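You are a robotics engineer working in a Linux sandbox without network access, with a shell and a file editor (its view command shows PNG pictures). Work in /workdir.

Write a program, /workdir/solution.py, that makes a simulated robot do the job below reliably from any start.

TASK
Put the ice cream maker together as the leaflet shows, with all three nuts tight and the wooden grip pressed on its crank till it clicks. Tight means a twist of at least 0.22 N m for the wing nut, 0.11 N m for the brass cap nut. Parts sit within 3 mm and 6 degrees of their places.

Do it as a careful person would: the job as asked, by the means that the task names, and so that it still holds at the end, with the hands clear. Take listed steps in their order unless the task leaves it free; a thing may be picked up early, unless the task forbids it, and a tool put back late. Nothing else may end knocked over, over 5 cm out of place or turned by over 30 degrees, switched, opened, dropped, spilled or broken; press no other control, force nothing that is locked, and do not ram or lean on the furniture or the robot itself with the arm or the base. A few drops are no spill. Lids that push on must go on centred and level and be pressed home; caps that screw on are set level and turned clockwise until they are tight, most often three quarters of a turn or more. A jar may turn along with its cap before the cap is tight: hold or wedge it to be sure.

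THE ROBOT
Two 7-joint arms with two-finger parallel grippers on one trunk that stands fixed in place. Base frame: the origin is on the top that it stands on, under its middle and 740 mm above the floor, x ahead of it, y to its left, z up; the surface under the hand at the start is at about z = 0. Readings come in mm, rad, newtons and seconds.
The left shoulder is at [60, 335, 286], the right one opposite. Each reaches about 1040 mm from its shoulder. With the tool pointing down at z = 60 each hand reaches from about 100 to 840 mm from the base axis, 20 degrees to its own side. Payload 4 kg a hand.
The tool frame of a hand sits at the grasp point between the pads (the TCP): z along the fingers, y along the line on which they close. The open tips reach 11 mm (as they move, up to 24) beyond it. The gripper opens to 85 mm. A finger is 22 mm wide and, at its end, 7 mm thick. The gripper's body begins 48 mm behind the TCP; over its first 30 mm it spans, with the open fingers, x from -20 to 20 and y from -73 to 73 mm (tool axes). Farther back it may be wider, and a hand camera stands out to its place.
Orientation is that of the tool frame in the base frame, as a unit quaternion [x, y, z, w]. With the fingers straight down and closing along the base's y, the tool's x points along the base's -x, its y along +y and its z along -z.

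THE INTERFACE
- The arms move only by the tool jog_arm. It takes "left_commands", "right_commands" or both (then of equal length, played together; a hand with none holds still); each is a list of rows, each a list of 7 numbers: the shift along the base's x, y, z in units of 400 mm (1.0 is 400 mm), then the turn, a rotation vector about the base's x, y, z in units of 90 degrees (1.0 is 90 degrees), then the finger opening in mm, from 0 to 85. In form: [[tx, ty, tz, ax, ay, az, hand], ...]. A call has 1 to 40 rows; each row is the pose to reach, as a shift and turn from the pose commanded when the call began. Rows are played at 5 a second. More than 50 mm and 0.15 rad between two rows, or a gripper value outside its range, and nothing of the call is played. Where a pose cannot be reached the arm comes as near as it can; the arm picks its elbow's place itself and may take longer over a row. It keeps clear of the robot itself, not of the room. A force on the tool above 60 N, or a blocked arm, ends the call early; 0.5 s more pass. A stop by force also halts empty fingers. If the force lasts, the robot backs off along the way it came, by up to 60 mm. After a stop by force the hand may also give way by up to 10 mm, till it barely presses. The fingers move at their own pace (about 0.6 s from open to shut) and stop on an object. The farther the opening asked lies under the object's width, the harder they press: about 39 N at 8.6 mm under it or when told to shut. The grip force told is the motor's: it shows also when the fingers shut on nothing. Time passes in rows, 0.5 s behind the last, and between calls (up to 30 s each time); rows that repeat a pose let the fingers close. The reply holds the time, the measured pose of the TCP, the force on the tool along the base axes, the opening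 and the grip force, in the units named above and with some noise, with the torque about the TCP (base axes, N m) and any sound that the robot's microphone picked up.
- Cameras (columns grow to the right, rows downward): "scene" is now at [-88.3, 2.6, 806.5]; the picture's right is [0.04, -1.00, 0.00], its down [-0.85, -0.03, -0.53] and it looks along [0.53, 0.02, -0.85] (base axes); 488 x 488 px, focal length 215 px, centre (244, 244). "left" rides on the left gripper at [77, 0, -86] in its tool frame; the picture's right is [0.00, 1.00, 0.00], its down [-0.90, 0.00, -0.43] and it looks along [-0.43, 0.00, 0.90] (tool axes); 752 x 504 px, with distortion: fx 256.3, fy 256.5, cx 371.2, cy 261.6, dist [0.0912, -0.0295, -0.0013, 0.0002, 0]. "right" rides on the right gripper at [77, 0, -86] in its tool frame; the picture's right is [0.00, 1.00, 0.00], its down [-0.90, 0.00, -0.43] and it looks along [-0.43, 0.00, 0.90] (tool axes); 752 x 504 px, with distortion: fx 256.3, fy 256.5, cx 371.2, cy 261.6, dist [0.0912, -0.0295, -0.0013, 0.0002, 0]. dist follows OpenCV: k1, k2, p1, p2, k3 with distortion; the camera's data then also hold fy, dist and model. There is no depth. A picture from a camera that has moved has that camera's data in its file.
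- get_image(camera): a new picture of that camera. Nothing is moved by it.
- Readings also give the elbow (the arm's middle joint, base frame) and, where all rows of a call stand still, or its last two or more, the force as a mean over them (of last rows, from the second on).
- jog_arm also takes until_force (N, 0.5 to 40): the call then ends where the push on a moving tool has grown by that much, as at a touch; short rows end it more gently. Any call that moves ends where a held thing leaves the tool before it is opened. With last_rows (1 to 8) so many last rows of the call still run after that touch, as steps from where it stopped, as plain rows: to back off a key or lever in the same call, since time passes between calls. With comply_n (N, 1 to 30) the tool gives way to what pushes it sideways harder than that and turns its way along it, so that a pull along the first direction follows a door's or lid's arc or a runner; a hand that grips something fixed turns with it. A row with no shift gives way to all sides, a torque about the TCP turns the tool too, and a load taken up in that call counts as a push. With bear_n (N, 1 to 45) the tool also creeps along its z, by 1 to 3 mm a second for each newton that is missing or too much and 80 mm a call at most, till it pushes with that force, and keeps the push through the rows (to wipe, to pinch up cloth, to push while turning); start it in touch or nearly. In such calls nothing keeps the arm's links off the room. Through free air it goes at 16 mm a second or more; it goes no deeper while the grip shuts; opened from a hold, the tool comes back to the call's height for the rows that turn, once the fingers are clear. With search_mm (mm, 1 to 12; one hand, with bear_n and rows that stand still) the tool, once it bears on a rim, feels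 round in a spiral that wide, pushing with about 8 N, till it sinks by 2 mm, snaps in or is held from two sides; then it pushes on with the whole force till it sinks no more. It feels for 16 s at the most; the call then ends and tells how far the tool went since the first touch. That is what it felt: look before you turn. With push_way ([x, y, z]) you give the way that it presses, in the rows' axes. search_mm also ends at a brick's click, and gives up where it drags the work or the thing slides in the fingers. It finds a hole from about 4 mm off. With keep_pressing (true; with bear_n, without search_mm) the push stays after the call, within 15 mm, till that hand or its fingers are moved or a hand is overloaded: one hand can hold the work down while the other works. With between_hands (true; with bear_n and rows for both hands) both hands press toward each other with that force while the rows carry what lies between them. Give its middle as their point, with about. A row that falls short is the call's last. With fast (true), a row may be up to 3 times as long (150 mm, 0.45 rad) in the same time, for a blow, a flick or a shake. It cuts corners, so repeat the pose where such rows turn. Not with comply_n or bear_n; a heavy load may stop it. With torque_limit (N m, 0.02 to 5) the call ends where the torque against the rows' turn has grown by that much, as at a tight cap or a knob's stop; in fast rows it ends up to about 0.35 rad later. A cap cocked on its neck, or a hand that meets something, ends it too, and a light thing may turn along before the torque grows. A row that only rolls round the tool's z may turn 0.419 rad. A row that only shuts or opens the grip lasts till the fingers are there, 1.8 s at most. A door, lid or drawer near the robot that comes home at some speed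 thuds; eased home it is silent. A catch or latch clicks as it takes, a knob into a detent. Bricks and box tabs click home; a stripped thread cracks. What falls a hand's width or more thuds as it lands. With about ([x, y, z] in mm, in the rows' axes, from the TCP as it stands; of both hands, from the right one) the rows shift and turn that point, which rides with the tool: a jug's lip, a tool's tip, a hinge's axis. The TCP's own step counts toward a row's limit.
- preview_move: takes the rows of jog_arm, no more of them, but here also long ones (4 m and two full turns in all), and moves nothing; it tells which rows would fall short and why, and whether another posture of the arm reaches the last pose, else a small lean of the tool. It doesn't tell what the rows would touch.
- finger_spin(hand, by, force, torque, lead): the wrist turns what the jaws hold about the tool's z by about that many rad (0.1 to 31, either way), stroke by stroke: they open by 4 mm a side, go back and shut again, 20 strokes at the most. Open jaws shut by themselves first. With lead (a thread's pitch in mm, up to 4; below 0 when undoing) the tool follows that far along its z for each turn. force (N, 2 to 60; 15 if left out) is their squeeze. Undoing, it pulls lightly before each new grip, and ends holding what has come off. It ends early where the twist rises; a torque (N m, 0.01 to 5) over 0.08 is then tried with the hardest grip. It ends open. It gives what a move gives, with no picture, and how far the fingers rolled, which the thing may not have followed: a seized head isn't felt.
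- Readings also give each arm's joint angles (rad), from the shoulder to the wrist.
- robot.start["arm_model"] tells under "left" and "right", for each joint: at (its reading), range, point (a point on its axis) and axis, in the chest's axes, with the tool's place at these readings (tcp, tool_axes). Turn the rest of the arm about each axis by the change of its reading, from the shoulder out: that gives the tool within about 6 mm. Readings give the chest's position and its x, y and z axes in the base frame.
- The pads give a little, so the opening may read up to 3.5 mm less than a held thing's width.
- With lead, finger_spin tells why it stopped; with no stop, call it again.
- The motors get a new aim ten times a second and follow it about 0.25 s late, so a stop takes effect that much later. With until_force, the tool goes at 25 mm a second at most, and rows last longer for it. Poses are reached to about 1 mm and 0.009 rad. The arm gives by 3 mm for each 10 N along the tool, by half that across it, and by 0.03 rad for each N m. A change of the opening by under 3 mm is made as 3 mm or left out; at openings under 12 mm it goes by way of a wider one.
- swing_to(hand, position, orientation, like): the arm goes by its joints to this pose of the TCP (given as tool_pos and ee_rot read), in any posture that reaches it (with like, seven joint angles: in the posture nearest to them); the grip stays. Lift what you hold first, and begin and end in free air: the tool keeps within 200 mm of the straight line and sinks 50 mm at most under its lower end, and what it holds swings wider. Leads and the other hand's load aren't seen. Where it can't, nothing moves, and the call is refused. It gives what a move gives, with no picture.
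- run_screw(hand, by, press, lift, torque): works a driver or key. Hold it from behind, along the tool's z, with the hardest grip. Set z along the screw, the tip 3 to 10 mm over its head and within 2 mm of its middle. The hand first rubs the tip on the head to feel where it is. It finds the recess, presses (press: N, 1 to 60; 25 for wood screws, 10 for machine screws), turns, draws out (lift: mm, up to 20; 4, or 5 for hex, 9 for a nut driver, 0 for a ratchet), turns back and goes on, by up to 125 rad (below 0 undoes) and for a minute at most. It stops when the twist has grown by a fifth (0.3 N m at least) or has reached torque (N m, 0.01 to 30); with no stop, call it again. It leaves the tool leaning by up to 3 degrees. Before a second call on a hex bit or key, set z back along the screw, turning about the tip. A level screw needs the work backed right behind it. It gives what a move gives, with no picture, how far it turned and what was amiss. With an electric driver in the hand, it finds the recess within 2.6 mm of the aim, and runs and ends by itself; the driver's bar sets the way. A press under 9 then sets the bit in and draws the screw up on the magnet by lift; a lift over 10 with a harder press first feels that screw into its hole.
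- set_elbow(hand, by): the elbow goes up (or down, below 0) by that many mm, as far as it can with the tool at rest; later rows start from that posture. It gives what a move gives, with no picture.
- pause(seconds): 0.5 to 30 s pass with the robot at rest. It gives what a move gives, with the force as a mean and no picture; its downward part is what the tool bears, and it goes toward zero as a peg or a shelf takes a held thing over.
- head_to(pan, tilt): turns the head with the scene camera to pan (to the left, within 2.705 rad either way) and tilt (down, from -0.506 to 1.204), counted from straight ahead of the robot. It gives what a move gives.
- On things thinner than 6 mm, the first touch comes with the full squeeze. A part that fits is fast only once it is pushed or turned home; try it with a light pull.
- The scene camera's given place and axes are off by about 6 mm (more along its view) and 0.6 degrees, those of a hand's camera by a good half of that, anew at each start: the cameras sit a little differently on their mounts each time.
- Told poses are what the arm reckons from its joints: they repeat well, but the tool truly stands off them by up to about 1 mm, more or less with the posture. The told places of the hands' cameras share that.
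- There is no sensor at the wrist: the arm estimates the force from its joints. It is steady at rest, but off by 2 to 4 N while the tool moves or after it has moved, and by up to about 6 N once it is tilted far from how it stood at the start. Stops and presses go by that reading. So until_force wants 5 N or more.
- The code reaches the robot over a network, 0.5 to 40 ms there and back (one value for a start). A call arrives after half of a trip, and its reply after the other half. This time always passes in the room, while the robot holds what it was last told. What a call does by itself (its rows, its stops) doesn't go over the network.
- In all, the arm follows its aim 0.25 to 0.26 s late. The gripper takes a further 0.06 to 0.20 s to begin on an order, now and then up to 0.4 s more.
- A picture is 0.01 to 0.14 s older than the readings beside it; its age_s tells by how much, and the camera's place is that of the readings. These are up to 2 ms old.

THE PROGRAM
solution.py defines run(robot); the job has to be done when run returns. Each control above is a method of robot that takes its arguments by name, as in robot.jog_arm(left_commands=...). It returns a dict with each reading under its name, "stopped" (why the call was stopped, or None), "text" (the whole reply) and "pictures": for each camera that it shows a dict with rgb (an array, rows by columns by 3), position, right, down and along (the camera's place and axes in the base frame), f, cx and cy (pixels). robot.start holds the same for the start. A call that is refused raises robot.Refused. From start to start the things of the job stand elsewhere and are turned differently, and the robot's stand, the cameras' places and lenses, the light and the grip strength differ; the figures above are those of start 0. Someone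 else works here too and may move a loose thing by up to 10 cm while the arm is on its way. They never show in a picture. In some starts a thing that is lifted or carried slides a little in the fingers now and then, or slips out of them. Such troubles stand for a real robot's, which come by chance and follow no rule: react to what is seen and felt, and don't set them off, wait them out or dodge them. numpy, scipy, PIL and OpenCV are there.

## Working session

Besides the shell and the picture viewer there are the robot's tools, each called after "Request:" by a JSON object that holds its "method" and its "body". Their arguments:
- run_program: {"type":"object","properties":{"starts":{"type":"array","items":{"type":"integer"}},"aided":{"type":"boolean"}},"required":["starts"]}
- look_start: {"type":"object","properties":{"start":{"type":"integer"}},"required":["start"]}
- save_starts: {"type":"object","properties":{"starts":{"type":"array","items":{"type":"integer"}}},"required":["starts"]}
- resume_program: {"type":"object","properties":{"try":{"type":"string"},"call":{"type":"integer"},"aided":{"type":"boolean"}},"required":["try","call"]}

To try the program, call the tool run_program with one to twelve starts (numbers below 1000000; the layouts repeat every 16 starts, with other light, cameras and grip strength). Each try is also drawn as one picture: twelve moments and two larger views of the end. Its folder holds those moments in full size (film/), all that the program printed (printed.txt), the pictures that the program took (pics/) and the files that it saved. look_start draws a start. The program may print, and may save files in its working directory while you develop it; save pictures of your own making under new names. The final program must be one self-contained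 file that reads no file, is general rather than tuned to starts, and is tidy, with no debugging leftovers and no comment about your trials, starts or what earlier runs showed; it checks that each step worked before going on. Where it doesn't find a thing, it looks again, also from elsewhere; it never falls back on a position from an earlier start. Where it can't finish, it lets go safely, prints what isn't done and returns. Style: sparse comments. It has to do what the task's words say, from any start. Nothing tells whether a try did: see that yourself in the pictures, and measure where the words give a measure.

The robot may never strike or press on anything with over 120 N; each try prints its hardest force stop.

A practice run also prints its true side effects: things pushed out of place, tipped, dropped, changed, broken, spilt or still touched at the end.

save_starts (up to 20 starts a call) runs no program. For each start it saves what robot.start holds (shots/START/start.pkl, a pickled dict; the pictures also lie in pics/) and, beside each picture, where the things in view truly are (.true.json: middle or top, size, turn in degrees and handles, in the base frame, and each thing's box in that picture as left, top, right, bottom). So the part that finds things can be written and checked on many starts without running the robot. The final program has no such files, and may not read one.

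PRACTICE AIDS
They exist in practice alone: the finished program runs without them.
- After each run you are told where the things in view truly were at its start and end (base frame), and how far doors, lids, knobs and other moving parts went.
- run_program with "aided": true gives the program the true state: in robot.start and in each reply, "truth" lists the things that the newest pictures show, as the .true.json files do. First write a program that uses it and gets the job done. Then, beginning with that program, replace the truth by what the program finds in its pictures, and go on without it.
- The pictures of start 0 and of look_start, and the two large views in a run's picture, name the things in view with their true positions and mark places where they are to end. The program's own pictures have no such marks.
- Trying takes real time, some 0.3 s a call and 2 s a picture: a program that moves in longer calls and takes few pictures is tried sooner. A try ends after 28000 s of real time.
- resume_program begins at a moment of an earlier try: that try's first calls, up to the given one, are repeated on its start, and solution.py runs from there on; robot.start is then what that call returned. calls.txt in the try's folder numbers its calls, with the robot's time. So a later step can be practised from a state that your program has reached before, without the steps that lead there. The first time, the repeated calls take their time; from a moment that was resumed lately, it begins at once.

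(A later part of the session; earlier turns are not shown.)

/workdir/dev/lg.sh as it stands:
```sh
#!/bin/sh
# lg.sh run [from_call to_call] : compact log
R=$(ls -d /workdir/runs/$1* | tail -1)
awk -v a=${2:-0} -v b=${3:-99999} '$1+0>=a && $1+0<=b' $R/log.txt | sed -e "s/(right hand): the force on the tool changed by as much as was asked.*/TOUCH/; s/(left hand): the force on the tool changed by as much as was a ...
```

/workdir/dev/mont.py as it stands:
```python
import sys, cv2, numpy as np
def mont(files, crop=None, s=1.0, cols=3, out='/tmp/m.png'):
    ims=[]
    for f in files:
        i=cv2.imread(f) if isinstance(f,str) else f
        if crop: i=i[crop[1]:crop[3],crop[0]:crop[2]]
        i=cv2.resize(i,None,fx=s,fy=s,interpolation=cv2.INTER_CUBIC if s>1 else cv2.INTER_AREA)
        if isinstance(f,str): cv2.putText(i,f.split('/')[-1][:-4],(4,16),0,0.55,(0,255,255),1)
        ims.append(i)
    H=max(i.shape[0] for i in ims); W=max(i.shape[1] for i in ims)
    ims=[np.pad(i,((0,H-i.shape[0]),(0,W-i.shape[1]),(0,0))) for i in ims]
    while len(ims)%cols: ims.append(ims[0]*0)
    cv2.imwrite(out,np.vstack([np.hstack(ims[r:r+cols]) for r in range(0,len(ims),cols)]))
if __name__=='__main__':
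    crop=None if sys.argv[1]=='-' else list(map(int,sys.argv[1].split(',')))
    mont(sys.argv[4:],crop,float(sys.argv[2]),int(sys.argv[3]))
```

```bash
cd /workdir && for r in runs/06[45]_*; do echo $r; awk '/===== 8/,/===== 9/' $r/log.txt | grep finger_spin | sed -e "s/  */ /g; s/{'by.*'lead': [0-9.]*}//; s/the twist at the wrist rose to the torque asked for/TWIST/; s/'fingers rolled'/rolled/" | cut -c1-150; done
```

```text
runs/064_start241
653 1569s finger_spin r  [347.2, -135.0, 248.1] F [-2.2, -0.6, -0.9] Mz 0.08 w 36.4 [ 0.6 0.2 -0. 1.9 0. 1.1 -2.5] {rolled: 12.566, 'strokes': 5}
655 1628s finger_spin r  [347.2, -134.9, 246.2] F [-1.8, -1.0, 1.2] Mz 0.11 w 36.4 [ 0.6 0.2 0. 1.9 0. 1.1 -2.5] {rolled: 12.566, 'strokes': 5}
657 1686s finger_spin r  [346.7, -135.2, 243.7] F [-1.5, -1.0, -0.6] Mz 0.13 w 35.2 [ 0.6 0.2 0. 1.9 0. 1.1 -2.5] {rolled: 12.566, 'strokes': 5}
659 1713s finger_spin r  [347.1, -135.6, 244.6] F [-2.6, 0.3, -2.4] Mz 0.04 w 36.4 [ 0.5 0.2 -0.1 1.9 0. 1.1 -1.3] TWIST {rolled: 2.094, 'strokes': 3}
662 1727s finger_spin r  [345.2, -136.1, 244.7] F [-1.3, -1.3, 1.0] Mz 0.03 w 35.6 [ 0.5 0.2 -0.1 1.9 0. 1.1 -1.6] TWIST {rolled: 0.14, 'strokes': 2}
666 1742s finger_spin r  [345.8, -136.4, 245.1] F [-3.2, -0.9, -2.5] Mz 0.17 w 36.4 [ 0.5 0.2 -0.1 1.9 0. 1.1 -1.8] TWIST {rolled: 0.035, 'strokes': 2
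runs/064_start242
582 1502s finger_spin r  [385.3, -24.6, 249.6] F [0.8, -0.6, -1.2] Mz -0.1 w 35.6 [ 1.1 0.4 0.5 1.6 -0.2 1.2 -1.2] {rolled: 12.566, 'strokes': 5}
584 1565s finger_spin r  [385.7, -24.4, 249.3] F [0.8, -0.2, -0.6] Mz -0.27 w 36.0 [ 1.2 0.4 0.7 1.6 -0.3 1.2 -1.1] {rolled: 12.566, 'strokes': 6}
586 1629s finger_spin r  [386.0, -24.3, 246.2] F [1.1, 1.1, 0.8] Mz -0.14 w 36.4 [ 1.2 0.4 0.7 1.6 -0.3 1.2 -1.1] {rolled: 12.566, 'strokes': 6}
588 1659s finger_spin r  [385.8, -24.3, 243.6] F [1.5, 0.5, -0.5] Mz -0.24 w 35.6 [ 1.2 0.4 0.7 1.6 -0.3 1.2 -0.8] TWIST {rolled: 2.67, 'strokes': 4}
591 1674s finger_spin r  [385.3, -25.2, 243.5] F [1.8, -0.5, -1.2] Mz -0.14 w 36.0 [ 1.2 0.4 0.7 1.6 -0.3 1.2 -1. ] TWIST {rolled: 0.035, 'strokes': 2
593 1687s finger_spin r  [386.8, -27.3, 243.6] F [0.2, 0.8, -0.5] Mz -0.16 w 36.4 [ 1.3 0.4 0.8 1.6 -0.3 1.2 -1.3] TWIST {rolled: 0.192, 'strokes': 2}
runs/064_start243
647 1530s finger_spin r  [278.0, -133.7, 248.9] F [0.3, -1.3, -2.1] Mz 0.41 w 36.0 [ 0.6 0. -0.2 2. 0. 1.1 -1.3] {rolled: 12.566, 'strokes': 5}
649 1589s finger_spin r  [277.2, -133.5, 246.8] F [2.0, -3.4, -0.3] Mz 0.11 w 36.8 [ 0.5 0. -0.3 2. 0. 1.1 -1.3] {rolled: 12.566, 'strokes': 5}
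651 1647s finger_spin r  [278.0, -133.5, 245.8] F [1.6, -1.7, 0.0] Mz -0.05 w 35.7 [ 0.4 0. -0.3 2. 0. 1.1 -1.3] {rolled: 12.566, 'strokes': 5}
653 1672s finger_spin r  [277.5, -133.6, 244.9] F [0.6, -1.8, -1.9] Mz 0.12 w 36.5 [ 0.3 0.1 -0.4 2. 0. 1.1 0.7] TWIST {rolled: 1.693, 'strokes': 3}
656 1687s finger_spin r  [276.8, -134.5, 244.9] F [0.2, -2.0, -0.7] Mz 0.08 w 35.7 [ 0.4 0.1 -0.4 2. 0. 1.1 0.3] TWIST {rolled: 0.192, 'strokes': 2}
658 1699s finger_spin r  [276.9, -133.8, 244.5] F [1.4, -0.3, -0.3] Mz 0.08 w 35.7 [ 0.4 0.1 -0.4 2. 0. 1.1 0.1] TWIST {rolled: 0.035, 'strokes': 2}
runs/064_start247
660 1585s finger_spin r  [347.9, -63.6, 248.8] F [-1.0, -1.4, -0.4] Mz 0.1 w 35.5 [ 0.8 0.3 0. 1.8 -0. 1.1 -2.3] {rolled: 12.566, 'strokes': 5}
662 1643s finger_spin r  [348.0, -62.9, 245.5] F [-0.4, -0.1, 0.7] Mz 0.31 w 35.9 [ 0.8 0.3 0.1 1.8 -0. 1.1 -2.3] {rolled: 12.566, 'strokes': 5}
664 1702s finger_spin r  [347.7, -62.1, 243.3] F [-0.8, 0.0, 0.2] Mz -0.03 w 36.5 [ 0.8 0.3 0.1 1.8 -0. 1.1 -2.3] {rolled: 12.566, 'strokes': 5}
667 1729s finger_spin r  [347.9, -63.2, 243.5] F [-2.3, -0.8, -0.6] Mz 0.16 w 37.2 [ 0.5 0.3 -0.4 1.8 0.1 1.1 0. ] it turns too hard, or the strokes s
670 1744s finger_spin r  [346.1, -63.5, 243.3] F [-1.5, -0.4, 0.1] Mz 0.07 w 36.5 [ 0.5 0.3 -0.3 1.8 0.1 1.1 -0.4] TWIST {rolled: 0.209, 'strokes': 2}
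672 1757s finger_spin r  [346.5, -63.3, 243.3] F [-1.6, -0.4, -0.8] Mz 0.06 w 36.5 [ 0.6 0.3 -0.2 1.8 0.1 1.1 -0.8] TWIST {rolled: 0.192, 'strokes': 2
runs/064_start252
635 1557s finger_spin l  [365.9, -67.7, 250.0] F [-0.5, 0.4, -0.4] Mz 0.14 w 36.1 [ 0.6 0.6 -0.6 1.4 0.3 1.3 1.3] {rolled: 12.566, 'strokes': 6}
637 1617s finger_spin l  [366.5, -67.2, 246.8] F [-0.8, -0.2, -0.9] Mz 0.12 w 36.1 [ 0.5 0.6 -0.6 1.4 0.3 1.3 1.2] {rolled: 12.566, 'strokes': 6}
639 1676s finger_spin l  [367.4, -67.8, 245.4] F [-0.7, 1.0, -0.7] Mz 0.14 w 36.9 [ 0.6 0.6 -0.6 1.4 0.3 1.3 1.2] {rolled: 12.566, 'strokes': 6}
641 1702s finger_spin l  [367.1, -67.4, 243.4] F [0.0, -0.3, -0.9] Mz 0.18 w 36.5 [ 0.7 0.5 -0.3 1.4 0.2 1.3 0.3] TWIST {rolled: 1.937, 'strokes': 4}
644 1716s finger_spin l  [366.8, -66.3, 243.4] F [-1.7, 1.2, -0.6] Mz 0.16 w 35.3 [ 0.7 0.5 -0.4 1.4 0.2 1.3 0.6] TWIST {rolled: 0.035, 'strokes': 2}
646 1729s finger_spin l  [367.0, -65.0, 243.6] F [-0.3, 0.4, 0.9] Mz 0.06 w 35.7 [ 0.6 0.5 -0.4 1.4 0.2 1.3 0.7] TWIST {rolled: 0.035, 'strokes': 2}
runs/064_start254
637 1473s finger_spin r  [388.1, -21.0, 249.1] F [0.7, 0.9, 0.2] Mz 0.0 w 35.9 [ 0.7 0.4 -0. 1.6 0. 1.2 -0.6] {rolled: 12.566, 'strokes': 5}
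639 1526s finger_spin r  [388.5, -20.6, 247.1] F [0.6, 0.0, 0.0] Mz 0.08 w 35.9 [ 1.5 0.7 1.4 1.6 -0.7 1.5 -3.1] {rolled: 12.566, 'strokes': 5}
642 1589s finger_spin r  [388.8, -20.6, 244.8] F [-0.5, -1.1, 0.1] Mz -0.04 w 36.9 [ 1.5 0.7 1.4 1.6 -0.7 1.5 -3.1] {rolled: 12.566, 'strokes': 5}
644 1618s finger_spin r  [388.3, -20.7, 242.5] F [-0.3, 0.1, -0.6] Mz 0.14 w 36.4 [ 1.3 0.5 0.9 1.6 -0.4 1.2 -1.9] TWIST {rolled: 2.251, 'strokes': 3}
647 1633s finger_spin r  [387.6, -21.0, 242.6] F [0.9, 1.4, -0.3] Mz 0.13 w 35.6 [ 1.4 0.5 0.9 1.6 -0.4 1.3 -2.1] TWIST {rolled: 0.035, 'strokes': 2}
649 1645s finger_spin r  [387.9, -20.8, 242.1] F [-0.7, 0.8, 1.0] Mz 0.12 w 35.6 [ 1.4 0.5 1. 1.6 -0.4 1.3 -2.2] TWIST {rolled: 0.035, 'strokes': 2}
runs/065_start256
694 1676s finger_spin r  [346.0, -66.1, 254.1] F [-1.0, -0.2, -0.1] Mz 0.06 w 36.0 [ 0.9 0.2 0.2 1.8 -0.1 1.1 -1. ] {rolled: 12.566, 'strokes': 5}
696 1739s finger_spin r  [346.1, -65.4, 247.5] F [-0.8, -0.3, 0.0] Mz 0.09 w 35.5 [ 1.3 0.3 0.7 1.8 -0.2 1.1 -0.8] {rolled: 12.566, 'strokes': 6}
698 1802s finger_spin r  [346.2, -65.9, 245.6] F [-0.1, -0.6, -0.2] Mz 0.13 w 36.4 [ 1.3 0.3 0.7 1.8 -0.2 1.1 -0.8] {rolled: 12.566, 'strokes': 6}
700 1864s finger_spin r  [346.4, -65.5, 244.3] F [-1.4, 0.3, 0.1] Mz 0.0 w 35.2 [ 1.3 0.3 0.7 1.8 -0.2 1.1 -0.8] {rolled: 12.566, 'strokes': 6}
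702 1883s finger_spin r  [346.1, -64.9, 244.1] F [0.9, -1.3, 0.0] Mz 0.1 w 36.4 [ 1.6 0.4 1.1 1.8 -0.4 1.2 -2.7] TWIST {rolled: 1.902, 'strokes': 3}
705 1898s finger_spin r  [344.2, -66.7, 244.0] F [0.1, -0.6, 1.0] Mz 0.23 w 35.2 [ 1.6 0.4 1.2 1.8 -0.4 1.2 -2.9] TWIST {rolled: 0.035, 'strokes': 2}
707 1919s finger_spin r  [344.0, -66.3, 243.7] F [1.6, -0.2, -0.2] Mz -0.03 w 35.2 [ 1.1 0.3 0.4 1.8 -0.1 1.1 -0.2] TWIST {rolled: 0.035, 'strokes': 2
runs/065_start261
681 1687s finger_spin r  [393.5, -15.6, 249.2] F [0.3, -0.3, -0.4] Mz 0.08 w 36.0 [ 1.1 0.4 0.5 1.6 -0.2 1.2 -1.2] {rolled: 12.566, 'strokes': 5}
683 1750s finger_spin r  [393.9, -16.3, 247.3] F [-0.8, 2.3, -1.5] Mz -0.03 w 36.3 [ 1.1 0.4 0.5 1.6 -0.2 1.2 -1.2] {rolled: 12.566, 'strokes': 6}
685 1812s finger_spin r  [394.4, -16.3, 245.7] F [0.0, -0.1, -0.2] Mz 0.06 w 36.3 [ 1.1 0.4 0.5 1.6 -0.2 1.2 -1.2] {rolled: 12.566, 'strokes': 6}
688 1839s finger_spin r  [394.3, -16.0, 243.5] F [-0.9, 0.0, -0.8] Mz -0.08 w 36.9 [ 1.1 0.4 0.4 1.6 -0.2 1.2 -0.5] TWIST {rolled: 2.286, 'strokes': 4
691 1854s finger_spin r  [394.1, -15.9, 243.5] F [0.7, -0.8, 0.1] Mz 0.06 w 35.6 [ 1.1 0.4 0.5 1.6 -0.2 1.2 -0.8] TWIST {rolled: 0.052, 'strokes': 2}
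693 1866s finger_spin r  [393.9, -16.9, 242.8] F [0.0, 0.8, 0.7] Mz 0.11 w 36.0 [ 1.1 0.4 0.5 1.6 -0.2 1.2 -1. ] TWIST {rolled: 0.035, 'strokes': 2}
runs/065_start262
runs/065_start265
614 1505s finger_spin r  [381.3, -28.1, 248.7] F [0.6, -2.2, 0.5] Mz -0.1 w 35.6 [ 1.1 0.4 0.4 1.6 -0.2 1.2 -1.2] {rolled: 12.566, 'strokes': 5}
616 1567s finger_spin r  [381.3, -28.0, 248.5] F [-2.3, -0.6, 0.5] Mz -0.09 w 35.3 [ 1.2 0.4 0.6 1.6 -0.2 1.2 -1.1] {rolled: 12.566, 'strokes': 6}
618 1628s finger_spin r  [381.4, -28.3, 246.3] F [-2.5, -1.7, 0.5] Mz -0.09 w 34.9 [ 1.2 0.4 0.6 1.6 -0.2 1.2 -1.1] {rolled: 12.566, 'strokes': 6}
620 1657s finger_spin r  [380.6, -27.8, 243.7] F [-1.5, -0.5, -0.8] Mz -0.15 w 35.3 [ 1.1 0.4 0.5 1.6 -0.2 1.2 -0.6] TWIST {rolled: 2.566, 'strokes': 
623 1672s finger_spin r  [380.8, -28.7, 243.9] F [-0.1, -2.8, 0.0] Mz 0.05 w 35.3 [ 1.2 0.4 0.6 1.6 -0.2 1.2 -0.8] TWIST {rolled: 0.035, 'strokes': 2}
625 1684s finger_spin r  [380.4, -28.6, 243.5] F [-0.3, -2.6, -1.1] Mz 0.04 w 35.3 [ 1.2 0.4 0.6 1.6 -0.2 1.2 -1. ] TWIST {rolled: 0.035, 'strokes': 2
runs/065_start269
609 1494s finger_spin r  [379.0, -102.3, 256.7] F [-0.4, 0.8, -2.0] Mz -0.06 w 36.7 [ 0.7 0.2 0.1 1.7 -0. 1.2 -2.5] {rolled: 12.566, 'strokes': 5}
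611 1551s finger_spin r  [378.2, -101.2, 253.4] F [-1.1, 0.7, -1.4] Mz 0.14 w 35.6 [ 0.7 0.3 0.1 1.7 -0. 1.1 -2.5] {rolled: 12.566, 'strokes': 5}
613 1609s finger_spin r  [378.6, -101.0, 245.1] F [0.1, -0.2, -2.9] Mz 0.1 w 36.4 [ 0.7 0.3 0.1 1.8 -0. 1.1 -2.5] {rolled: 12.566, 'strokes': 5}
615 1667s finger_spin r  [378.5, -101.1, 242.0] F [-0.6, 0.7, -2.2] Mz 0.06 w 35.6 [ 0.8 0.3 0.2 1.8 -0. 1.1 -2.5] {rolled: 12.566, 'strokes': 5}
617 1725s finger_spin r  [378.6, -101.3, 244.1] F [0.7, 0.9, -2.5] Mz 0.08 w 36.0 [ 0.8 0.3 0.2 1.8 -0. 1.1 -2.5] {rolled: 12.566, 'strokes': 5}
649 1818s finger_spin r  [378.7, -100.8, 242.8] F [2.0, 0.4, -2.7] Mz 0.06 w 36.4 [ 0.7 0.3 0.1 1.8 -0. 1.1 0.9] TWIST {rolled: 2.129, 'strokes': 3}
652 1832s finger_spin r  [378.4, -101.9, 242.9] F [2.4, 0.6, -2.5] Mz 0.14 w 35.3 [ 0.7 0.3 0.1 1.8 -0. 1.1 0.7] TWIST {rolled: 0.035, 'strokes': 2}
654 1844s finger_spin r  [378.7, -101.2, 242.8] F [0.1, 0.0, -2.4] Mz -0.06 w 35.3 [ 0.7 0.3 0.1 1.8 -0. 1.1 0.6] TWIST {rolled: 0.035, 'strokes': 2}
runs/065_start271
782 1867s finger_spin r  [381.9, -97.9, 248.3] F [-2.2, 0.1, 0.2] Mz 0.04 w 35.2 [ 0.7 0.3 0.1 1.7 -0. 1.1 -0.9] {rolled: 12.566, 'strokes': 5}
784 1932s finger_spin r  [382.5, -98.2, 247.7] F [-1.6, -0.5, 2.7] Mz 0.06 w 34.9 [ 1.2 0.3 0.8 1.8 -0.2 1.2 -0.7] {rolled: 12.566, 'strokes': 6}
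786 1995s finger_spin r  [382.1, -97.9, 247.4] F [-1.6, -1.1, 0.9] Mz 0.01 w 36.8 [ 1.2 0.3 0.7 1.8 -0.2 1.1 -0.7] {rolled: 12.566, 'strokes': 6}
788 2020s finger_spin r  [382.3, -97.9, 243.4] F [-1.7, -1.1, 1.8] Mz 0.14 w 35.8 [ 1.2 0.3 0.7 1.8 -0.2 1.1 -1. ] TWIST {rolled: 1.972, 'strokes': 4}
791 2035s finger_spin r  [381.7, -98.3, 243.1] F [-1.6, -1.2, 0.0] Mz 0.09 w 35.8 [ 1.2 0.3 0.7 1.8 -0.2 1.1 -1.3] TWIST {rolled: 0.297, 'strokes': 2}
793 2048s finger_spin r  [381.5, -98.0, 243.2] F [-2.5, -2.0, 1.4] Mz 0.18 w 35.8 [ 1.2 0.3 0.8 1.8 -0.2 1.1 -1.5] TWIST {rolled: 0.035, 'strokes': 2}
```

```bash
cd /workdir && R=$(ls -d runs/065_start269*); grep -n -E "^ *(60[5-9]|61[0-7])[ :]" $R/calls.txt | cut -c1-300; grep -E "^ *(609|611) " $R/log.txt | cut -c1-600; grep -n "CAP = \|CAP=\|cap_kind" -A4 src/e_parts.py | head -30
```

```text
605:605 1432.7 s jog_arm
606:606 1434.2 s jog_arm
607:607 1436.0 s jog_arm
608:608 1436.9 s jog_arm
609:609 1494.1 s finger_spin
610:610 1495.0 s jog_arm
611:611 1551.4 s finger_spin
612:612 1552.4 s jog_arm
613:613 1608.9 s finger_spin
614:614 1609.8 s jog_arm
615:615 1666.6 s finger_spin
616:616 1667.5 s jog_arm
617:617 1724.7 s finger_spin
609 1494s      finger_spin r {'by': 12.566370614359172, 'force': 15, 'torque': 0.2, 'lead': 1.0} [379.0, -102.3, 256.7] F [-0.4, 0.8, -2.0] Mz -0.06 w 36.7 [ 0.7  0.2  0.1  1.7 -0.   1.2 -2.5]  {'fingers rolled': 12.566, 'strokes': 5}
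611 1551s      finger_spin r {'by': 12.566370614359172, 'force': 15, 'torque': 0.2, 'lead': 1.0} [378.2, -101.2, 253.4] F [-1.1, 0.7, -1.4] Mz 0.14 w 35.6 [ 0.7  0.3  0.1  1.7 -0.   1.1 -2.5]  {'fingers rolled': 12.566, 'strokes': 5}
196:cap_kind = Kind(
197-    "cap nut", CAP_NUT, {"brass": np.r_[ring(7, 10, 6), on_axis(14)]}, ([EZ, leaning(90), leaning(148), -EZ],),
198-    pinches=all_round(10, 23.5, 6.5) + all_round(9, 23.5, 2.5, 2.0)[::3])
199-grip_kind = Kind(
200-    "grip", GRIP, {"beech": np.r_[ring(6, 5, 3), ring(6, 20, 3), ring(8, 38, 4), on_axis(44)]},
--
246:THREADS = {wing_kind: Thread(200.6, 193.0, 1.25, 30, 0.4), cap_kind: Thread(222.0, 216.0, 1.0, 15, 0.2)}
247-SEATS = {
248-    can_kind: Seat(all_ways(CAN_Z * EZ), 205, from_above(20)),
249-    dasher_kind: Seat(all_ways(FOOT_Z * EZ, 4, CRANK_YAW), 200,
250-                      from_above(65, lambda grasp, pinch: grasp[2, 0] < 0.01)),
--
256:    cap_kind: Seat(all_ways(THREADS[cap_kind].start * EZ), 35, from_above(1)),
257-    grip_kind: Seat(all_ways([0, PIN_X, CRANK_Z + PIN_FOOT]), 50, from_above(1, lambda grasp, pinch: pinch.point[2] > 30)),
258-}
```

```bash
cd /workdir && for r in runs/0[56]*_start*; do awk '/===== 8/,/===== 9/' $r/log.txt 2>/dev/null | grep -E "finger_spin|until_force': 8" | sed -e "s/  */ /g; s/\[ /[/g" | awk -v r=$(basename $r) '/jog_arm/ { if (match($0, /\[[-0-9., ]+\] F/)) { s=substr($0,RSTART+1,RLENGTH-4); split(s,a,", "); z[$4]=a[3]; } } /finger_spin/ { if (match($0, /\[[-0-9., ]+\] F \[[-0-9., ]+\]/)) { s=substr($0,RSTART+1,RLENGTH-2); gsub(/\] F \[/,", ",s); split(s,a,", "); if (!n) printf "%s %s start %s:", r, $4, z[$4]; n++; if (n<6) printf " %+.1f(%s)", a[3]-z[$4], a[6]; } } END { if (n) print " n=" n }'; done
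```

```text
056_start101 r start 250.1: +2.1(0.5) -2.9(-0.4) -3.3(-0.2) -6.5(0.2) -6.8(0.3) n=6
056_start102 r start 250.8: -1.6(-0.8) -2.8(0.7) -4.3(-1.5) -5.9(-0.5) -6.2(-1.4) n=7
056_start104 r start 249.6: -1.9(0.1) -2.2(-1.0) -4.1(0.1) -6.8(0.1) -7.0(-0.1) n=7
056_start108 r start 250.0: +4.6(1.3) -3.2(0.6) -5.1(1.5) -6.7(1.9) -6.0(1.4) n=7
057_start113 r start 250.2: -2.2(-0.1) -4.0(-0.4) -6.2(-0.5) -5.2(0.1) -5.3(-0.3) n=6
057_start114 r start 250.3: -1.6(-1.0) -2.1(-1.0) -4.2(-1.0) -6.1(-0.8) -6.5(-0.4) n=7
057_start119 r start 250.6: -3.0(1.1) -2.1(1.3) -4.0(2.2) -5.9(1.3) -6.1(1.9) n=6
057_start123 r start 250.4: -1.0(0.8) -3.4(0.0) -6.2(-1.1) -6.5(-0.3) -6.5(1.6) n=6
057_start125 r start 250.4: -0.8(0.9) -3.0(-1.0) -4.8(0.2) -6.6(1.9) -6.9(-0.7) n=6
057_start126 r start 249.5: +0.6(-1.1) -1.6(0.5) -2.8(-1.3) -6.2(0.2) -6.3(0.1) n=6
059_start129 r start 250.3: -1.7(2.2) -4.1(1.4) -5.8(1.8) -6.5(1.9) -6.4(1.7) n=7
059_start133 r start 250.2: -0.4(1.5) -1.5(0.4) -4.5(0.0) -5.9(1.1) -5.8(-0.2) n=6
059_start134 r start 250.3: -0.4(0.5) -1.5(1.7) -4.8(2.0) -6.0(0.5) -6.2(2.2) n=7
060_start201 r start 250.5: -1.0(-0.6) -1.7(-2.2) -3.6(-1.5) -6.3(-0.7) -6.7(-2.6) n=6
060_start202 r start 249.6: -2.0(1.6) -3.8(1.5) -6.8(0.7) -5.9(0.9) -6.0(1.3) n=6
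060_start208 r start 250.5: -1.8(0.5) -2.1(-1.9) -3.6(-0.9) -5.7(-1.5) -6.2(-0.6) n=6
060_start211 r start 250.3: -1.9(0.8) -3.6(0.5) -4.6(-0.3) -6.6(1.9) -6.7(0.7) n=7
061_start212 l start 250.3: -0.8(0.0) -2.9(-1.7) -4.3(-1.1) -6.4(-1.2) -6.7(-1.0) n=6
061_start213 r start 250.1: -1.1(0.0) -2.3(0.8) -3.2(1.2) -6.0(1.9) -6.1(-0.2) n=6
061_start214 r start 249.7: +0.3(1.2) -2.0(0.7) -3.8(-0.1) -6.4(1.0) -7.4(0.6) n=7
061_start216 r start 249.9: -0.7(-0.3) -1.8(1.5) -2.8(2.3) -5.9(2.1) -6.3(0.5) n=7
061_start220 l start 250.0: +0.2(3.8) -2.0(0.7) -3.2(0.8) -5.2(2.1) -5.4(-1.2) n=6
061_start223 r start 250.4: -2.1(-2.8) -1.6(-1.5) -4.7(-3.2) -5.7(-2.3) -6.0(-1.1) n=6
063_start228 l start 250.0: -0.6(-0.7) -2.6(-1.1) -4.7(0.7) -6.9(-0.3) -6.5(-0.2) n=6
063_start230 r start 250.0: -1.0(1.3) -2.4(0.9) -4.9(1.6) -6.3(1.4) -5.8(0.7) n=6
063_start234 r start 249.8: -2.0(-1.4) -3.4(-1.4) -5.3(-0.1) -5.6(0.2) -6.0(0.0) n=6
063_start235 r start 250.2: -2.0(1.3) -4.8(0.5) -5.9(2.4) -6.4(0.9) -6.5(0.5) n=6
063_start237 r start 249.8: -1.5(0.1) -2.8(2.9) -5.4(0.7) -5.7(0.8) -5.8(1.7) n=6
064_start241 r start 249.9: -1.8(-0.9) -3.7(1.2) -6.2(-0.6) -5.3(-2.4) -5.2(1.0) n=6
064_start242 r start 250.5: -0.9(-1.2) -1.2(-0.6) -4.3(0.8) -6.9(-0.5) -7.0(-1.2) n=6
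064_start243 r start 250.6: -1.7(-2.1) -3.8(-0.3) -4.8(0.0) -5.7(-1.9) -5.7(-0.7) n=6
064_start247 r start 249.4: -0.6(-0.4) -3.9(0.7) -6.1(0.2) -5.9(-0.6) -6.1(0.1) n=6
064_start252 l start 250.0: +0.0(-0.4) -3.2(-0.9) -4.6(-0.7) -6.6(-0.9) -6.6(-0.6) n=6
064_start254 r start 249.5: -0.4(0.2) -2.4(0.0) -4.7(0.1) -7.0(-0.6) -6.9(-0.3) n=6
065_start256 r start 250.3: +3.8(-0.1) -2.8(0.0) -4.7(-0.2) -6.0(0.1) -6.2(0.0) n=7
065_start261 r start 249.5: -0.3(-0.4) -2.2(-1.5) -3.8(-0.2) -6.0(-0.8) -6.0(0.1) n=6
065_start265 r start 250.4: -1.7(0.5) -1.9(0.5) -4.1(0.5) -6.7(-0.8) -6.5(0.0) n=6
065_start269 r start 250.3: +6.4(-2.0) +3.1(-1.4) -5.2(-2.9) -8.3(-2.2) -6.2(-2.5) n=8
065_start271 r start 250.2: -1.9(0.2) -2.5(2.7) -2.8(0.9) -6.8(1.8) -7.1(0.0) n=6
```

```bash
cd /workdir && X='SWING|ROUTE|STATE|uf7|until_force' W=170 sh dev/lg.sh 065_start262 690 930; ls runs/065_start262*/*.png runs/065_start262*/film | head -30; grep -n "LEAFLET\|leaflet" src/e_parts.py
```

```text
691 1268s feed TROUBLE the wing nut does not go in
691 1268s !!!!! TROUBLE the wing nut does not go in
691 1268s free -> None 
694 1270s check_hold -> . wing nut pinch at [ 2.4 -0. 18.3] axis [-0.013 -0.026 -1. ] w 16.8 sup 0.73 
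696 1276s bring -> [ 575. -210. 8.] yaw 0.0 LOW q [ 0.2 0.8 -0.1 1.5 0. 0.9 -0.2] 
698 1277s check_hold -> . wing nut pinch at [ 2.6 0. 18.3] axis [-0.015 -0.025 -1. ] w 16.8 sup 0.79 
700 1280s jog_arm r uf8 [572.5, -210.6, 44.6] F [1.0, 1.0, 2.7] Mz 0.14 w 16.8 
701 1282s jog_arm r uf6 [573.2, -210.7, 39.8] F [2.3, 1.3, 2.0] Mz 0.14 w 16.5 row 8 TOUCH
703 1286s free -> None 
707 1299s study pail -> [1] [380.7 -31. 0. ] yaw -46.7 like 0.89 
710 1312s study pail -> [2] [380.9 -30.2 0.1] z[-0.001 -0.001 1. ] yaw -46.8 like 0.89 0.75 
710 1312s locate frame -> True [380.1 -28.3 181.4] z[-0.001 -0.004 1. ] yaw 133.2 sup 0.88 like 0.87 
710 1312s find_pail -> None [380.1 -28.3 0. ] yaw -46.8 
714 1321s study wing nut -> [1] [ 573.2 -209.1 8.2] z[ 0.01 -0.018 1. ] yaw 0.3 like 0.87 
719 1333s study wing nut -> [2] [ 573.3 -208.9 8. ] yaw 0.2 like 0.81 0.81 (1.6s)
719 1333s plan wing nut -> [5] right cost 1.2 lean 0/0 pinch [0. 0. 9.] w17 at [ 0. 0. 18.3] final 
728 1359s close_in wing nut -> True low 0.0 
729 1362s jog_arm r uf8 [572.6, -210.0, 35.1] F [1.4, 2.2, 1.1] Mz 0.07 w 36.8 
733 1366s check_hold -> . wing nut pinch at [ 0.4 0.1 18. ] axis [ 0.006 0.003 -1. ] w 16.8 sup 0.84 
733 1366s pick wing nut -> True 
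736 1373s bring -> [ 455.3 -108.6 200.6] yaw -46.8 LOW q [ 0.5 0.4 -0.1 1.5 0. 1.2 1.8] 
739 1375s check_hold -> . wing nut pinch at [ 1.7 0. 18. ] axis [ 0.003 -0.002 -1. ] w 16.5 sup 0.79 
739 1375s locate frame -> True [379.2 -31.7 181.5] z[-0.001 -0.004 1. ] yaw 133.7 sup 0.78 like 0.75 
739 1375s find_pail -> None [379.2 -31.7 0. ] yaw -46.3 
739 1375s pin_top -> . [ 454.9 -111.3 207. ] from [-0.2 0. 0. ] eye [ 0.5 1.8 143.9] 
748 1386s check_hold -> . wing nut pinch at [ 2.4 0. 18. ] axis [ 0.003 -0.001 -1. ] w 16.5 sup 0.81 
766 1406s check_hold -> . wing nut pinch at [ 2.7 0. 18. ] axis [ 0.005 -0. -1. ] w 16.5 sup 0.80 
782 1423s check_hold -> . wing nut pinch at [ 2.8 -0. 18.1] axis [ 0.002 -0. -1. ] w 16.5 sup 0.81 
798 1440s check_hold -> . wing nut pinch at [ 2.9 -0. 18.1] axis [ 0.001 0.003 -1. ] w 16.5 sup 0.83 
816 1459s check_hold -> . wing nut pinch at [ 2.8 -0.1 22. ] axis [-0.005 0.007 -1. ] w 16.5 sup 0.83 
835 1480s check_hold -> . wing nut pinch at [ 2.9 -0.1 22. ] axis [-0.003 0.007 -1. ] w 16.5 sup 0.82 
840 1485s feed TROUBLE the wing nut does not go in
840 1485s !!!!! TROUBLE the wing nut does not go in
840 1485s free -> None 
843 1488s check_hold -> . wing nut pinch at [ 2.9 -0.1 22. ] axis [-0.002 0.01 -1. ] w 16.5 sup 0.83 
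845 1494s bring -> [ 575. -210. 8.] yaw 0.0 LOW q [ 0.1 0.8 -0.2 1.5 0.2 0.9 2.8] 
847 1494s check_hold TROUBLE the wing nut slipped out of the fingers
847 1494s free TROUBLE the wing nut slipped out of the fingers
847 1494s free -> None 
847 1494s REFUSED swing_to it found no way there; nothing moved
852 1504s study pail -> [1] [380.6 -33. 0. ] yaw -47.7 like 0.89 
855 1516s study pail -> [2] [380.7 -32.2 0.1] z[-0.001 -0.002 1. ] yaw -47.8 like 0.89 0.75 
855 1516s locate frame -> True [380.3 -31. 181.8] z[-0.001 -0.009 1. ] yaw 131.7 sup 0.88 like 0.87 
855 1516s find_pail -> None [380.3 -31. 0. ] yaw -48.3 
857 1532s jog_arm r {} [299.7, -470.0, 420.5] F [0.9, 0.9, 1.4] Mz 0.09 w 84.7 {'heard': 'thud'}
926 1784s survey TROUBLE the wing nut is not to be found
926 1784s !!!!! TROUBLE the wing nut is not to be found
926 1784s free -> None 
926 1784s free -> None 
929 1819s study pail -> [1] [380.6 -33.2 0.1] yaw -47.8 like 0.89 
runs/065_start262/film.png

runs/065_start262/film:
00_0s.png
01_66s.png
02_181s.png
03_267s.png
04_422s.png
05_581s.png
06_881s.png
07_1174s.png
08_1453s.png
09_1686s.png
10_1915s.png
11_2088s.png
45:LEAFLET = Shape([np.r_[box(-210, 210, -96, -94, 0, 1), box(-210, 210, 54, 56, 264, 265)],
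166:leaflet_kind = Kind(
167:    "leaflet", LEAFLET,
170:    folds=1, floor=0, bulk=Shape([LEAFLET.points]))
```

```bash
cd /workdir && R=$(ls -d runs/065_start262*); awk '$1+0>=840 && $1+0<=860' $R/log.txt | sed 's/  */ /g' | cut -c1-200; ls $R | grep -E "^v(84|85)" | head -20; grep -h "slipped out" -B3 runs/0[56]*_start*/log.txt | grep -E "check_hold|feel_hold|jog_arm" | sed 's/  */ /g' | cut -c1-160 | head -60
```

```text
840 1485s feed TROUBLE the wing nut does not go in
840 1485s !!!!! TROUBLE the wing nut does not go in
840 1485s free -> None 
843 1488s check_hold -> . wing nut pinch at [ 2.9 -0.1 22. ] axis [-0.002 0.01 -1. ] w 16.5 sup 0.83 
845 1494s bring -> [ 575. -210. 8.] z[0. 0. 1.] yaw 0.0 LOW q [ 0.1 0.8 -0.2 1.5 0.2 0.9 2.8] 
847 1494s check_hold TROUBLE the wing nut slipped out of the fingers
847 1494s free TROUBLE the wing nut slipped out of the fingers
847 1494s free -> None 
847 1494s REFUSED swing_to it found no way there; nothing moved
852 1504s study pail -> [1] [380.6 -33. 0. ] z[ 0. -0. 1.] yaw -47.7 like 0.89 
855 1516s study pail -> [2] [380.7 -32.2 0.1] z[-0.001 -0.002 1. ] yaw -47.8 like 0.89 0.75 
855 1516s locate frame -> True [380.3 -31. 181.8] z[-0.001 -0.009 1. ] yaw 131.7 sup 0.88 like 0.87 
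855 1516s find_pail -> None [380.3 -31. 0. ] z[0. 0. 1.] yaw -48.3 
857 1532s jog_arm r {} [299.7, -470.0, 420.5] F [0.9, 0.9, 1.4] Mz 0.09 w 84.7 {'heard': 'thud'}
v843_hold_wingnut.jpg
v843_hold_wingnut.pkl
v852_pail.jpg
v852_pail.pkl
v855_loc_frame.jpg
v855_loc_frame.pkl
v855_pail.jpg
v855_pail.pkl
431 986s check_hold TROUBLE the wing nut slipped out of the fingers
620 1487s jog_arm r {'until_force': 8} [662.4, -115.6, 34.9] F [-1.0, 0.0, 0.2] Mz 0.21 w 42.4 
622 1490s jog_arm r {} [662.6, -115.3, 80.3] F [-0.4, -0.2, -0.3] Mz 0.12 w 0.0 row 5 (right hand): the held thing left the tool; the commanded pose is now the 
624 1490s check_hold TROUBLE the crank slipped out of the fingers
764 1716s jog_arm r {'until_force': 8} [591.7, -186.8, 34.7] F [0.9, 0.2, 2.7] Mz 0.14 w 42.4 
766 1718s jog_arm r {} [592.2, -186.4, 80.2] F [1.1, -0.6, 1.0] Mz -0.3 w 0.0 row 5 (right hand): the held thing left the tool; the commanded pose is now the me
768 1719s check_hold TROUBLE the crank slipped out of the fingers
383 893s jog_arm r {'until_force': 8} [771.8, -278.3, 26.0] F [0.4, 0.9, 3.9] Mz 0.2 w 50.4 
385 895s jog_arm r {} [771.6, -278.2, 45.9] F [0.3, 0.3, 2.9] Mz 0.17 w 0.0 row 3 (right hand): the held thing left the tool; the commanded pose is now the meas
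387 896s check_hold TROUBLE the wing nut slipped out of the fingers
456 1072s jog_arm r {'until_force': 8} [805.2, -331.5, 27.1] F [-0.4, -0.1, 2.7] Mz 0.34 w 58.3 
458 1074s jog_arm r {} [805.3, -330.8, 47.1] F [0.8, -1.0, 2.9] Mz 0.21 w 0.0 row 3 (right hand): the held thing left the tool; the commanded pose is now the me
460 1075s check_hold TROUBLE the wing nut slipped out of the fingers
534 1270s jog_arm r {'until_force': 8} [815.4, -350.1, 27.1] F [-0.3, -0.6, 2.3] Mz 0.2 w 58.0 
536 1272s jog_arm r {} [816.4, -350.4, 47.9] F [0.8, -0.5, 3.4] Mz -0.07 w 0.0 row 3 (right hand): the held thing left the tool; the commanded pose is now the m
538 1273s check_hold TROUBLE the wing nut slipped out of the fingers
611 1482s jog_arm r {'until_force': 8} [837.1, -351.8, 26.4] F [1.1, -0.1, 1.2] Mz 0.28 w 58.3 
613 1484s jog_arm r {} [836.9, -351.8, 53.5] F [0.0, -0.5, 1.8] Mz 0.13 w 0.0 row 3 (right hand): the held thing left the tool; the commanded pose is now the me
615 1485s check_hold TROUBLE the wing nut slipped out of the fingers
707 1719s jog_arm r {'until_force': 8} [875.6, -346.4, 26.1] F [-0.3, -0.1, 1.7] Mz -0.03 w 58.3 
709 1721s jog_arm r {} [876.4, -345.9, 46.2] F [1.7, 0.0, 2.2] Mz 0.13 w 0.0 row 3 (right hand): the held thing left the tool; the commanded pose is now the mea
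711 1722s check_hold TROUBLE the wing nut slipped out of the fingers
 95 245s jog_arm l {'until_force': 8} [272.3, 205.2, 50.7] F [0.1, 0.1, -2.0] Mz 0.14 w 30.8 
 97 248s jog_arm l {} [272.9, 205.7, 100.8] F [-1.3, -3.2, -2.7] Mz -0.12 w 0.0 row 6 (left hand): the held thing left the tool; the commanded pose is now the m
 99 249s check_hold TROUBLE the dasher slipped out of the fingers
291 627s check_hold TROUBLE the wing nut slipped out of the fingers
 60 186s jog_arm r {} [191.3, 79.1, 294.6] F [-0.4, -1.2, 1.8] Mz -0.08 w 34.0 {'heard': 'thud'}
 68 196s check_hold TROUBLE the can slipped out of the fingers
164 402s check_hold TROUBLE the dasher slipped out of the fingers
349 798s jog_arm r {} [736.5, -177.6, 131.5] F [0.5, -0.6, 1.7] Mz 0.03 w 69.5 {'heard': 'thud'}
356 814s check_hold TROUBLE the wing nut slipped out of the fingers
724 1724s check_hold TROUBLE the crank slipped out of the fingers
882 2037s jog_arm r {} [624.6, -97.4, 147.6] F [1.7, 3.6, 3.0] Mz -0.17 w 54.0 {'heard': 'thud'}
890 2050s check_hold TROUBLE the cap nut slipped out of the fingers
147 332s jog_arm r {} [471.5, -272.9, 166.4] F [-1.0, -0.7, -2.1] Mz -0.05 w 60.3 {'heard': 'thud'}
155 344s check_hold TROUBLE the lid slipped out of the fingers
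288 609s jog_arm r {} [634.7, -79.3, 113.1] F [0.2, -1.0, 0.6] Mz 0.1 w 45.6 {'heard': 'thud'}
295 618s check_hold TROUBLE the wing nut slipped out of the fingers
 56 168s jog_arm r {} [234.5, 134.3, 254.8] F [1.5, 0.0, -0.3] Mz -0.03 w 32.9 {'heard': 'thud'}
 64 183s check_hold TROUBLE the can slipped out of the fingers
155 401s jog_arm l {} [72.2, 440.1, 156.7] F [0.0, -0.5, -0.2] Mz 0.24 w 40.1 {'heard': 'thud'}
164 416s check_hold TROUBLE the dasher slipped out of the fingers
683 1660s check_hold TROUBLE the crank slipped out of the fingers
793 1908s check_hold TROUBLE the cap nut slipped out of the fingers
1002 2533s jog_arm l {} [791.0, 15.1, 106.3] F [0.1, 0.3, 0.7] Mz 0.14 w 56.4 {'heard': 'thud'}
1009 2548s check_hold TROUBLE the grip slipped out of the fingers
 57 161s jog_arm r {} [261.5, 112.2, 261.9] F [2.2, -1.1, 2.4] Mz -0.08 w 32.8 {'heard': 'thud'}
 65 184s check_hold TROUBLE the can slipped out of the fingers
284 665s jog_arm r {} [722.3, -194.2, 159.3] F [0.7, 0.3, 0.0] Mz 0.05 w 64.0 {'heard': 'thud'}
291 674s check_hold TROUBLE the frame slipped out of the fingers
813 1954s check_hold TROUBLE the crank slipped out of the fingers
910 2178s jog_arm r {} [743.9, -292.4, 152.9] F [1.9, 2.6, 2.4] Mz -0.52 w 54.0 {'heard': 'thud'}
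918 2188s check_hold TROUBLE the cap nut slipped out of the fingers
1304 2946s check_hold TROUBLE the cap nut slipped out of the fingers
1506 3618s jog_arm r {} [618.7, 58.0, 171.8] F [-0.8, -0.7, 0.9] Mz 0.04 w 56.4 {'heard': 'thud'}
1511 3630s check_hold TROUBLE the grip slipped out of the fingers
182 414s jog_arm r {} [546.7, -197.1, 199.0] F [0.8, -1.4, -2.3] Mz -0.02 w 60.0 {'heard': 'thud'}
190 424s check_hold TROUBLE the lid slipped out of the fingers
329 702s jog_arm r {} [633.3, 120.0, 104.7] F [-0.9, -2.7, -4.1] Mz 0.22 w 69.1 {'heard': 'thud, thud, thud'}
336 713s check_hold TROUBLE the wing nut slipped out of the fingers
```

```bash
cd /workdir && R=$(ls -d runs/065_start262*); ls $R/pics | grep -E "^0?(84[3-9]|85[0-9])" ; python3 - <<'E'
import pickle,glob,json
for f in sorted(glob.glob('/workdir/runs/065_start262/pics/*84[3-9]*json')+glob.glob('/workdir/runs/065_start262/pics/*85[0-9]*json')):
    print(f, json.load(open(f)).get('position'))
E
ls $R/pics | wc -l; ls $R/pics | sed -n '150,200p' | tr '\n' ' '
```

```text
846_right.json
846_right.png
/workdir/runs/065_start262/pics/846_right.json [403.7, -55.3, 325.3]
368
295_right.png 300_right.json 300_right.png 314_right.json 314_right.png 320_right.json 320_right.png 324_right.json 324_right.png 330_right.json 330_right.png 334_right.json 334_right.png 339_right.json 339_right.png 342_right.json 342_right.png 351_right.json 351_right.png 356_right.json 356_right.png 362_right.json 362_right.png 365_right.json 365_right.png 370_right.json 370_right.png 373_right.json 373_right.png 385_right.json 385_right.png 388_right.json 388_right.png 393_right.json 393_right.png 396_right.json 396_right.png 402_right.json 402_right.png 408_right.json 408_right.png 415_right.json 415_right.png 434_right.json 434_right.png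 452_right.json 452_right.png 471_right.json 471_right.png 492_right.json 492_right.png 
```

```bash
cd /workdir && R=$(ls -d runs/065_start262*); python3 dev/mont.py - 0.7 2 $R/v843_hold_wingnut.jpg $R/v852_pail.jpg $R/v855_pail.jpg $R/film/09_1686s.png; python3 - <<'E'
import sys; sys.path.insert(0,'/workdir/dev')
import pickle
for n in ('v843_hold_wingnut','v852_pail','v855_pail'):
    d=pickle.load(open(f'/workdir/runs/065_start262/{n}.pkl','rb'))
    print(type(d), [type(x) for x in d] if isinstance(d,(list,tuple)) else list(d)[:10])
E
sed -n 1,200p dev/job.py | head -120
```

```text
<class 'tuple'> [<class 'dict'>, <class 'numpy.ndarray'>, <class 'numpy.ndarray'>, <class 'numpy.ndarray'>, <class 'list'>, <class 'float'>]
<class 'tuple'> [<class 'dict'>, <class 'numpy.ndarray'>, <class 'numpy.ndarray'>, <class 'numpy.ndarray'>, <class 'list'>, <class 'float'>]
<class 'tuple'> [<class 'dict'>, <class 'numpy.ndarray'>, <class 'numpy.ndarray'>, <class 'numpy.ndarray'>, <class 'list'>, <class 'float'>]

def _located(r, c, t, v, *a):
    if t.T is not None: snap(v, [(t.kind.shape, t.T)], 'loc_' + t.kind.name); return fmt(t.T) + ' sup %.2f like %.2f' % (support(t.kind.shape, t.T, [v], c.occluders(t)), likeness(t.kind, t.T, [v], c.occluders(t)))
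watch(Fitter, 'locate', _located)
watch(Fitter, 'find_pail', lambda r, c, v: (snap(v, [(PAIL, c.pail.T)], 'pail'), fmt(c.pail.T))[1])
watch(globals(), 'pin_top', lambda r, v, p, radius, w: (snap(v, [(Shape([lathe((radius + 1.5, -0.1), (radius + 1.5, 0))]), pose(r))], 'pin'), '%s from %s eye %s' % (r, r - p, v.eye - r))[1])
watch(globals(), 'shaft_end', lambda r, v, m, o: (snap(v, [(Shape([lathe((3.6, -0.1), (3.6, 0))]), pose(r))], 'shaft'), '%s' % (r - m))[1])
watch(Fitter, 'feed', lambda r, c, h, *a: 'held at ' + fmt(h.part))
watch(Job, 'free')
watch(Fitter, 'bracing', lambda r, c: '%s %s' % (r[0].side, r[1] / DEG))
_route = Hand.route
def route(h, a, b):
    t = time.process_time(); r = _route(h, a, b); t = time.process_time() - t
    if h.held is not None or t > 2 or len(r) > 2: log('ROUTE', h.side, h.held and h.held.kind.name, [round(h.arm.tool_at(q)[2, 3]) for q in (a, *r, b)], '%.1fs' % t)
    return r
Hand.route = route
watch(Carrier, 'bring', lambda r, c, h, *a: 'LOW q %s' % h.q)
def truths(*names):
    if 'truth' in PX.start:
        log('   TRUTH', [(t['name'].split()[-1], *t['centre'], t.get('yaw'), t.get('tilt')) for t in PX.get_image(camera='scene')['truth'] if t['centre'][2] > 60 and 'leaflet' not in t['name'] and 'toaster' not in t['name']])
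def yaws(tag):
    if 'truth' in PX.start:
        seen = {t['name'].split()[-2]+t['name'].split()[-1] if ' ' in t['name'] else t['name']: (t['yaw'], t['tilt']) for cam in ('scene', 'left', 'right') for t in PX.get_image(camera=cam)['truth'] if t['name'] in ('dasher', 'crank arm', 'brass cap nut', 'cross frame')}
        log('   YAWS', tag, seen)
watch(Fitter, "screw", lambda r, c, h, n, **k: yaws('screwed') if n is c.cap else '')
watch(Fitter, 'locate_crank', lambda r, c, v: yaws('before'))
def run(robot):
    c = make(Job, robot); first = 0 if TAG0 is None else 1 + int(TAG0[1:]) if TAG0[0] == 's' and TAG0[1:].isdigit() else 1
    if TAG0 in ('survey', 'examined') and c.pail.T[1, 1] < 0: c.pail.T = c.pail.T @ upright(0, np.pi)
    steps = c.steps(); manage = c.manage
    def managed(name, step):
        k = [s[0] for s in steps].index(name); log('=====', k, name)
        def logged():
            try: step()
            except Trouble as e: log('!!!!! TROUBLE', e); raise
            except Exception: log('!!!!! CRASH', traceback.format_exc()[-900:]); raise
        r = manage(name, logged); truths(); k == 8 and yaws('after'); save_state(c, 's%d' % k)
        return r
    c.manage = managed; c.steps = lambda: steps[first:globals().get('LAST', 10) + 1]
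    try: c.assemble()
    except Exception: log(traceback.format_exc()[-900:]); print(traceback.format_exc()[-300:])
    import resource; log('END cpu %.0f mem %.0f' % (time.process_time(), resource.getrusage(resource.RUSAGE_SELF).ru_maxrss / 1024))
```

View /tmp/m.png

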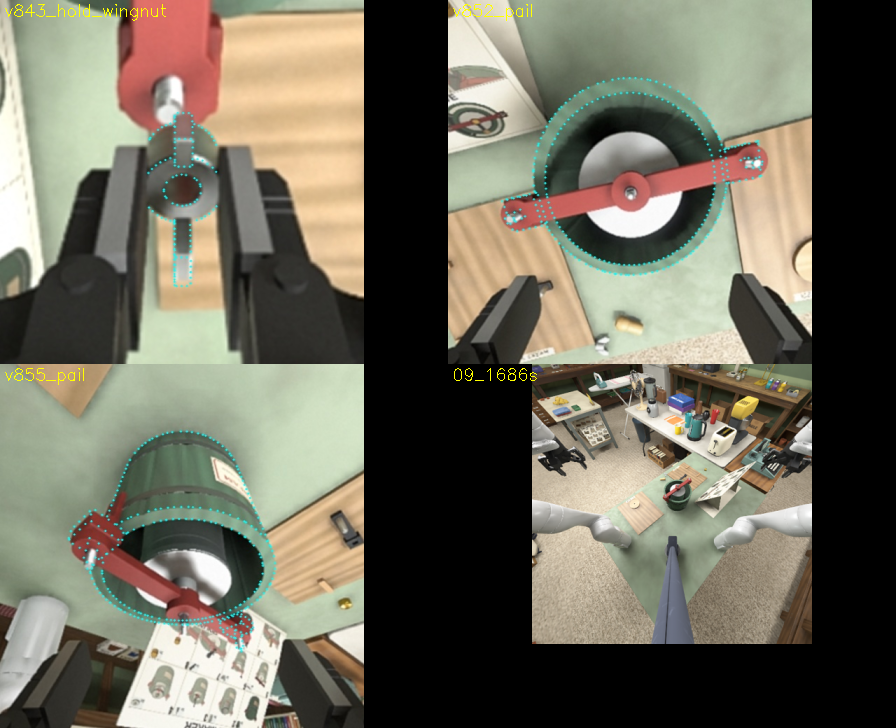

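```bash
cd /workdir && R=$(ls -d runs/065_start262*); ls $R/pics | grep png | sort -n | awk -F_ '$1>=840 && $1<=900' | tr '\n' ' '; sed -n '843,862p' $R/calls.txt | tr '\n' ';'; python3 dev/mont.py - 0.5 3 $(ls $R/pics | grep png | sort -n | awk -F_ -v r=$R '$1>=860 && $1<=900 {print r"/pics/"$0}' | head -9)
```

```text
846_right.png 865_right.png 884_right.png 892_right.png 896_right.png 843 1487.5 s get_image;844 1490.1 s jog_arm;845 1493.6 s jog_arm;846 1494.3 s jog_arm;847 1494.3 s get_image;848 1497.0 s swing_to;849 1499.8 s swing_to;850 1503.2 s swing_to;851 1504.0 s jog_arm;852 1504.0 s get_image;853 1515.4 s swing_to;854 1516.1 s jog_arm;855 1516.1 s get_image;856 1530.2 s swing_to;857 1532.0 s jog_arm;858 1548.4 s swing_to;859 1549.1 s jog_arm;860 1549.1 s get_image;861 1551.6 s swing_to;862 1552.3 s jog_arm;
```

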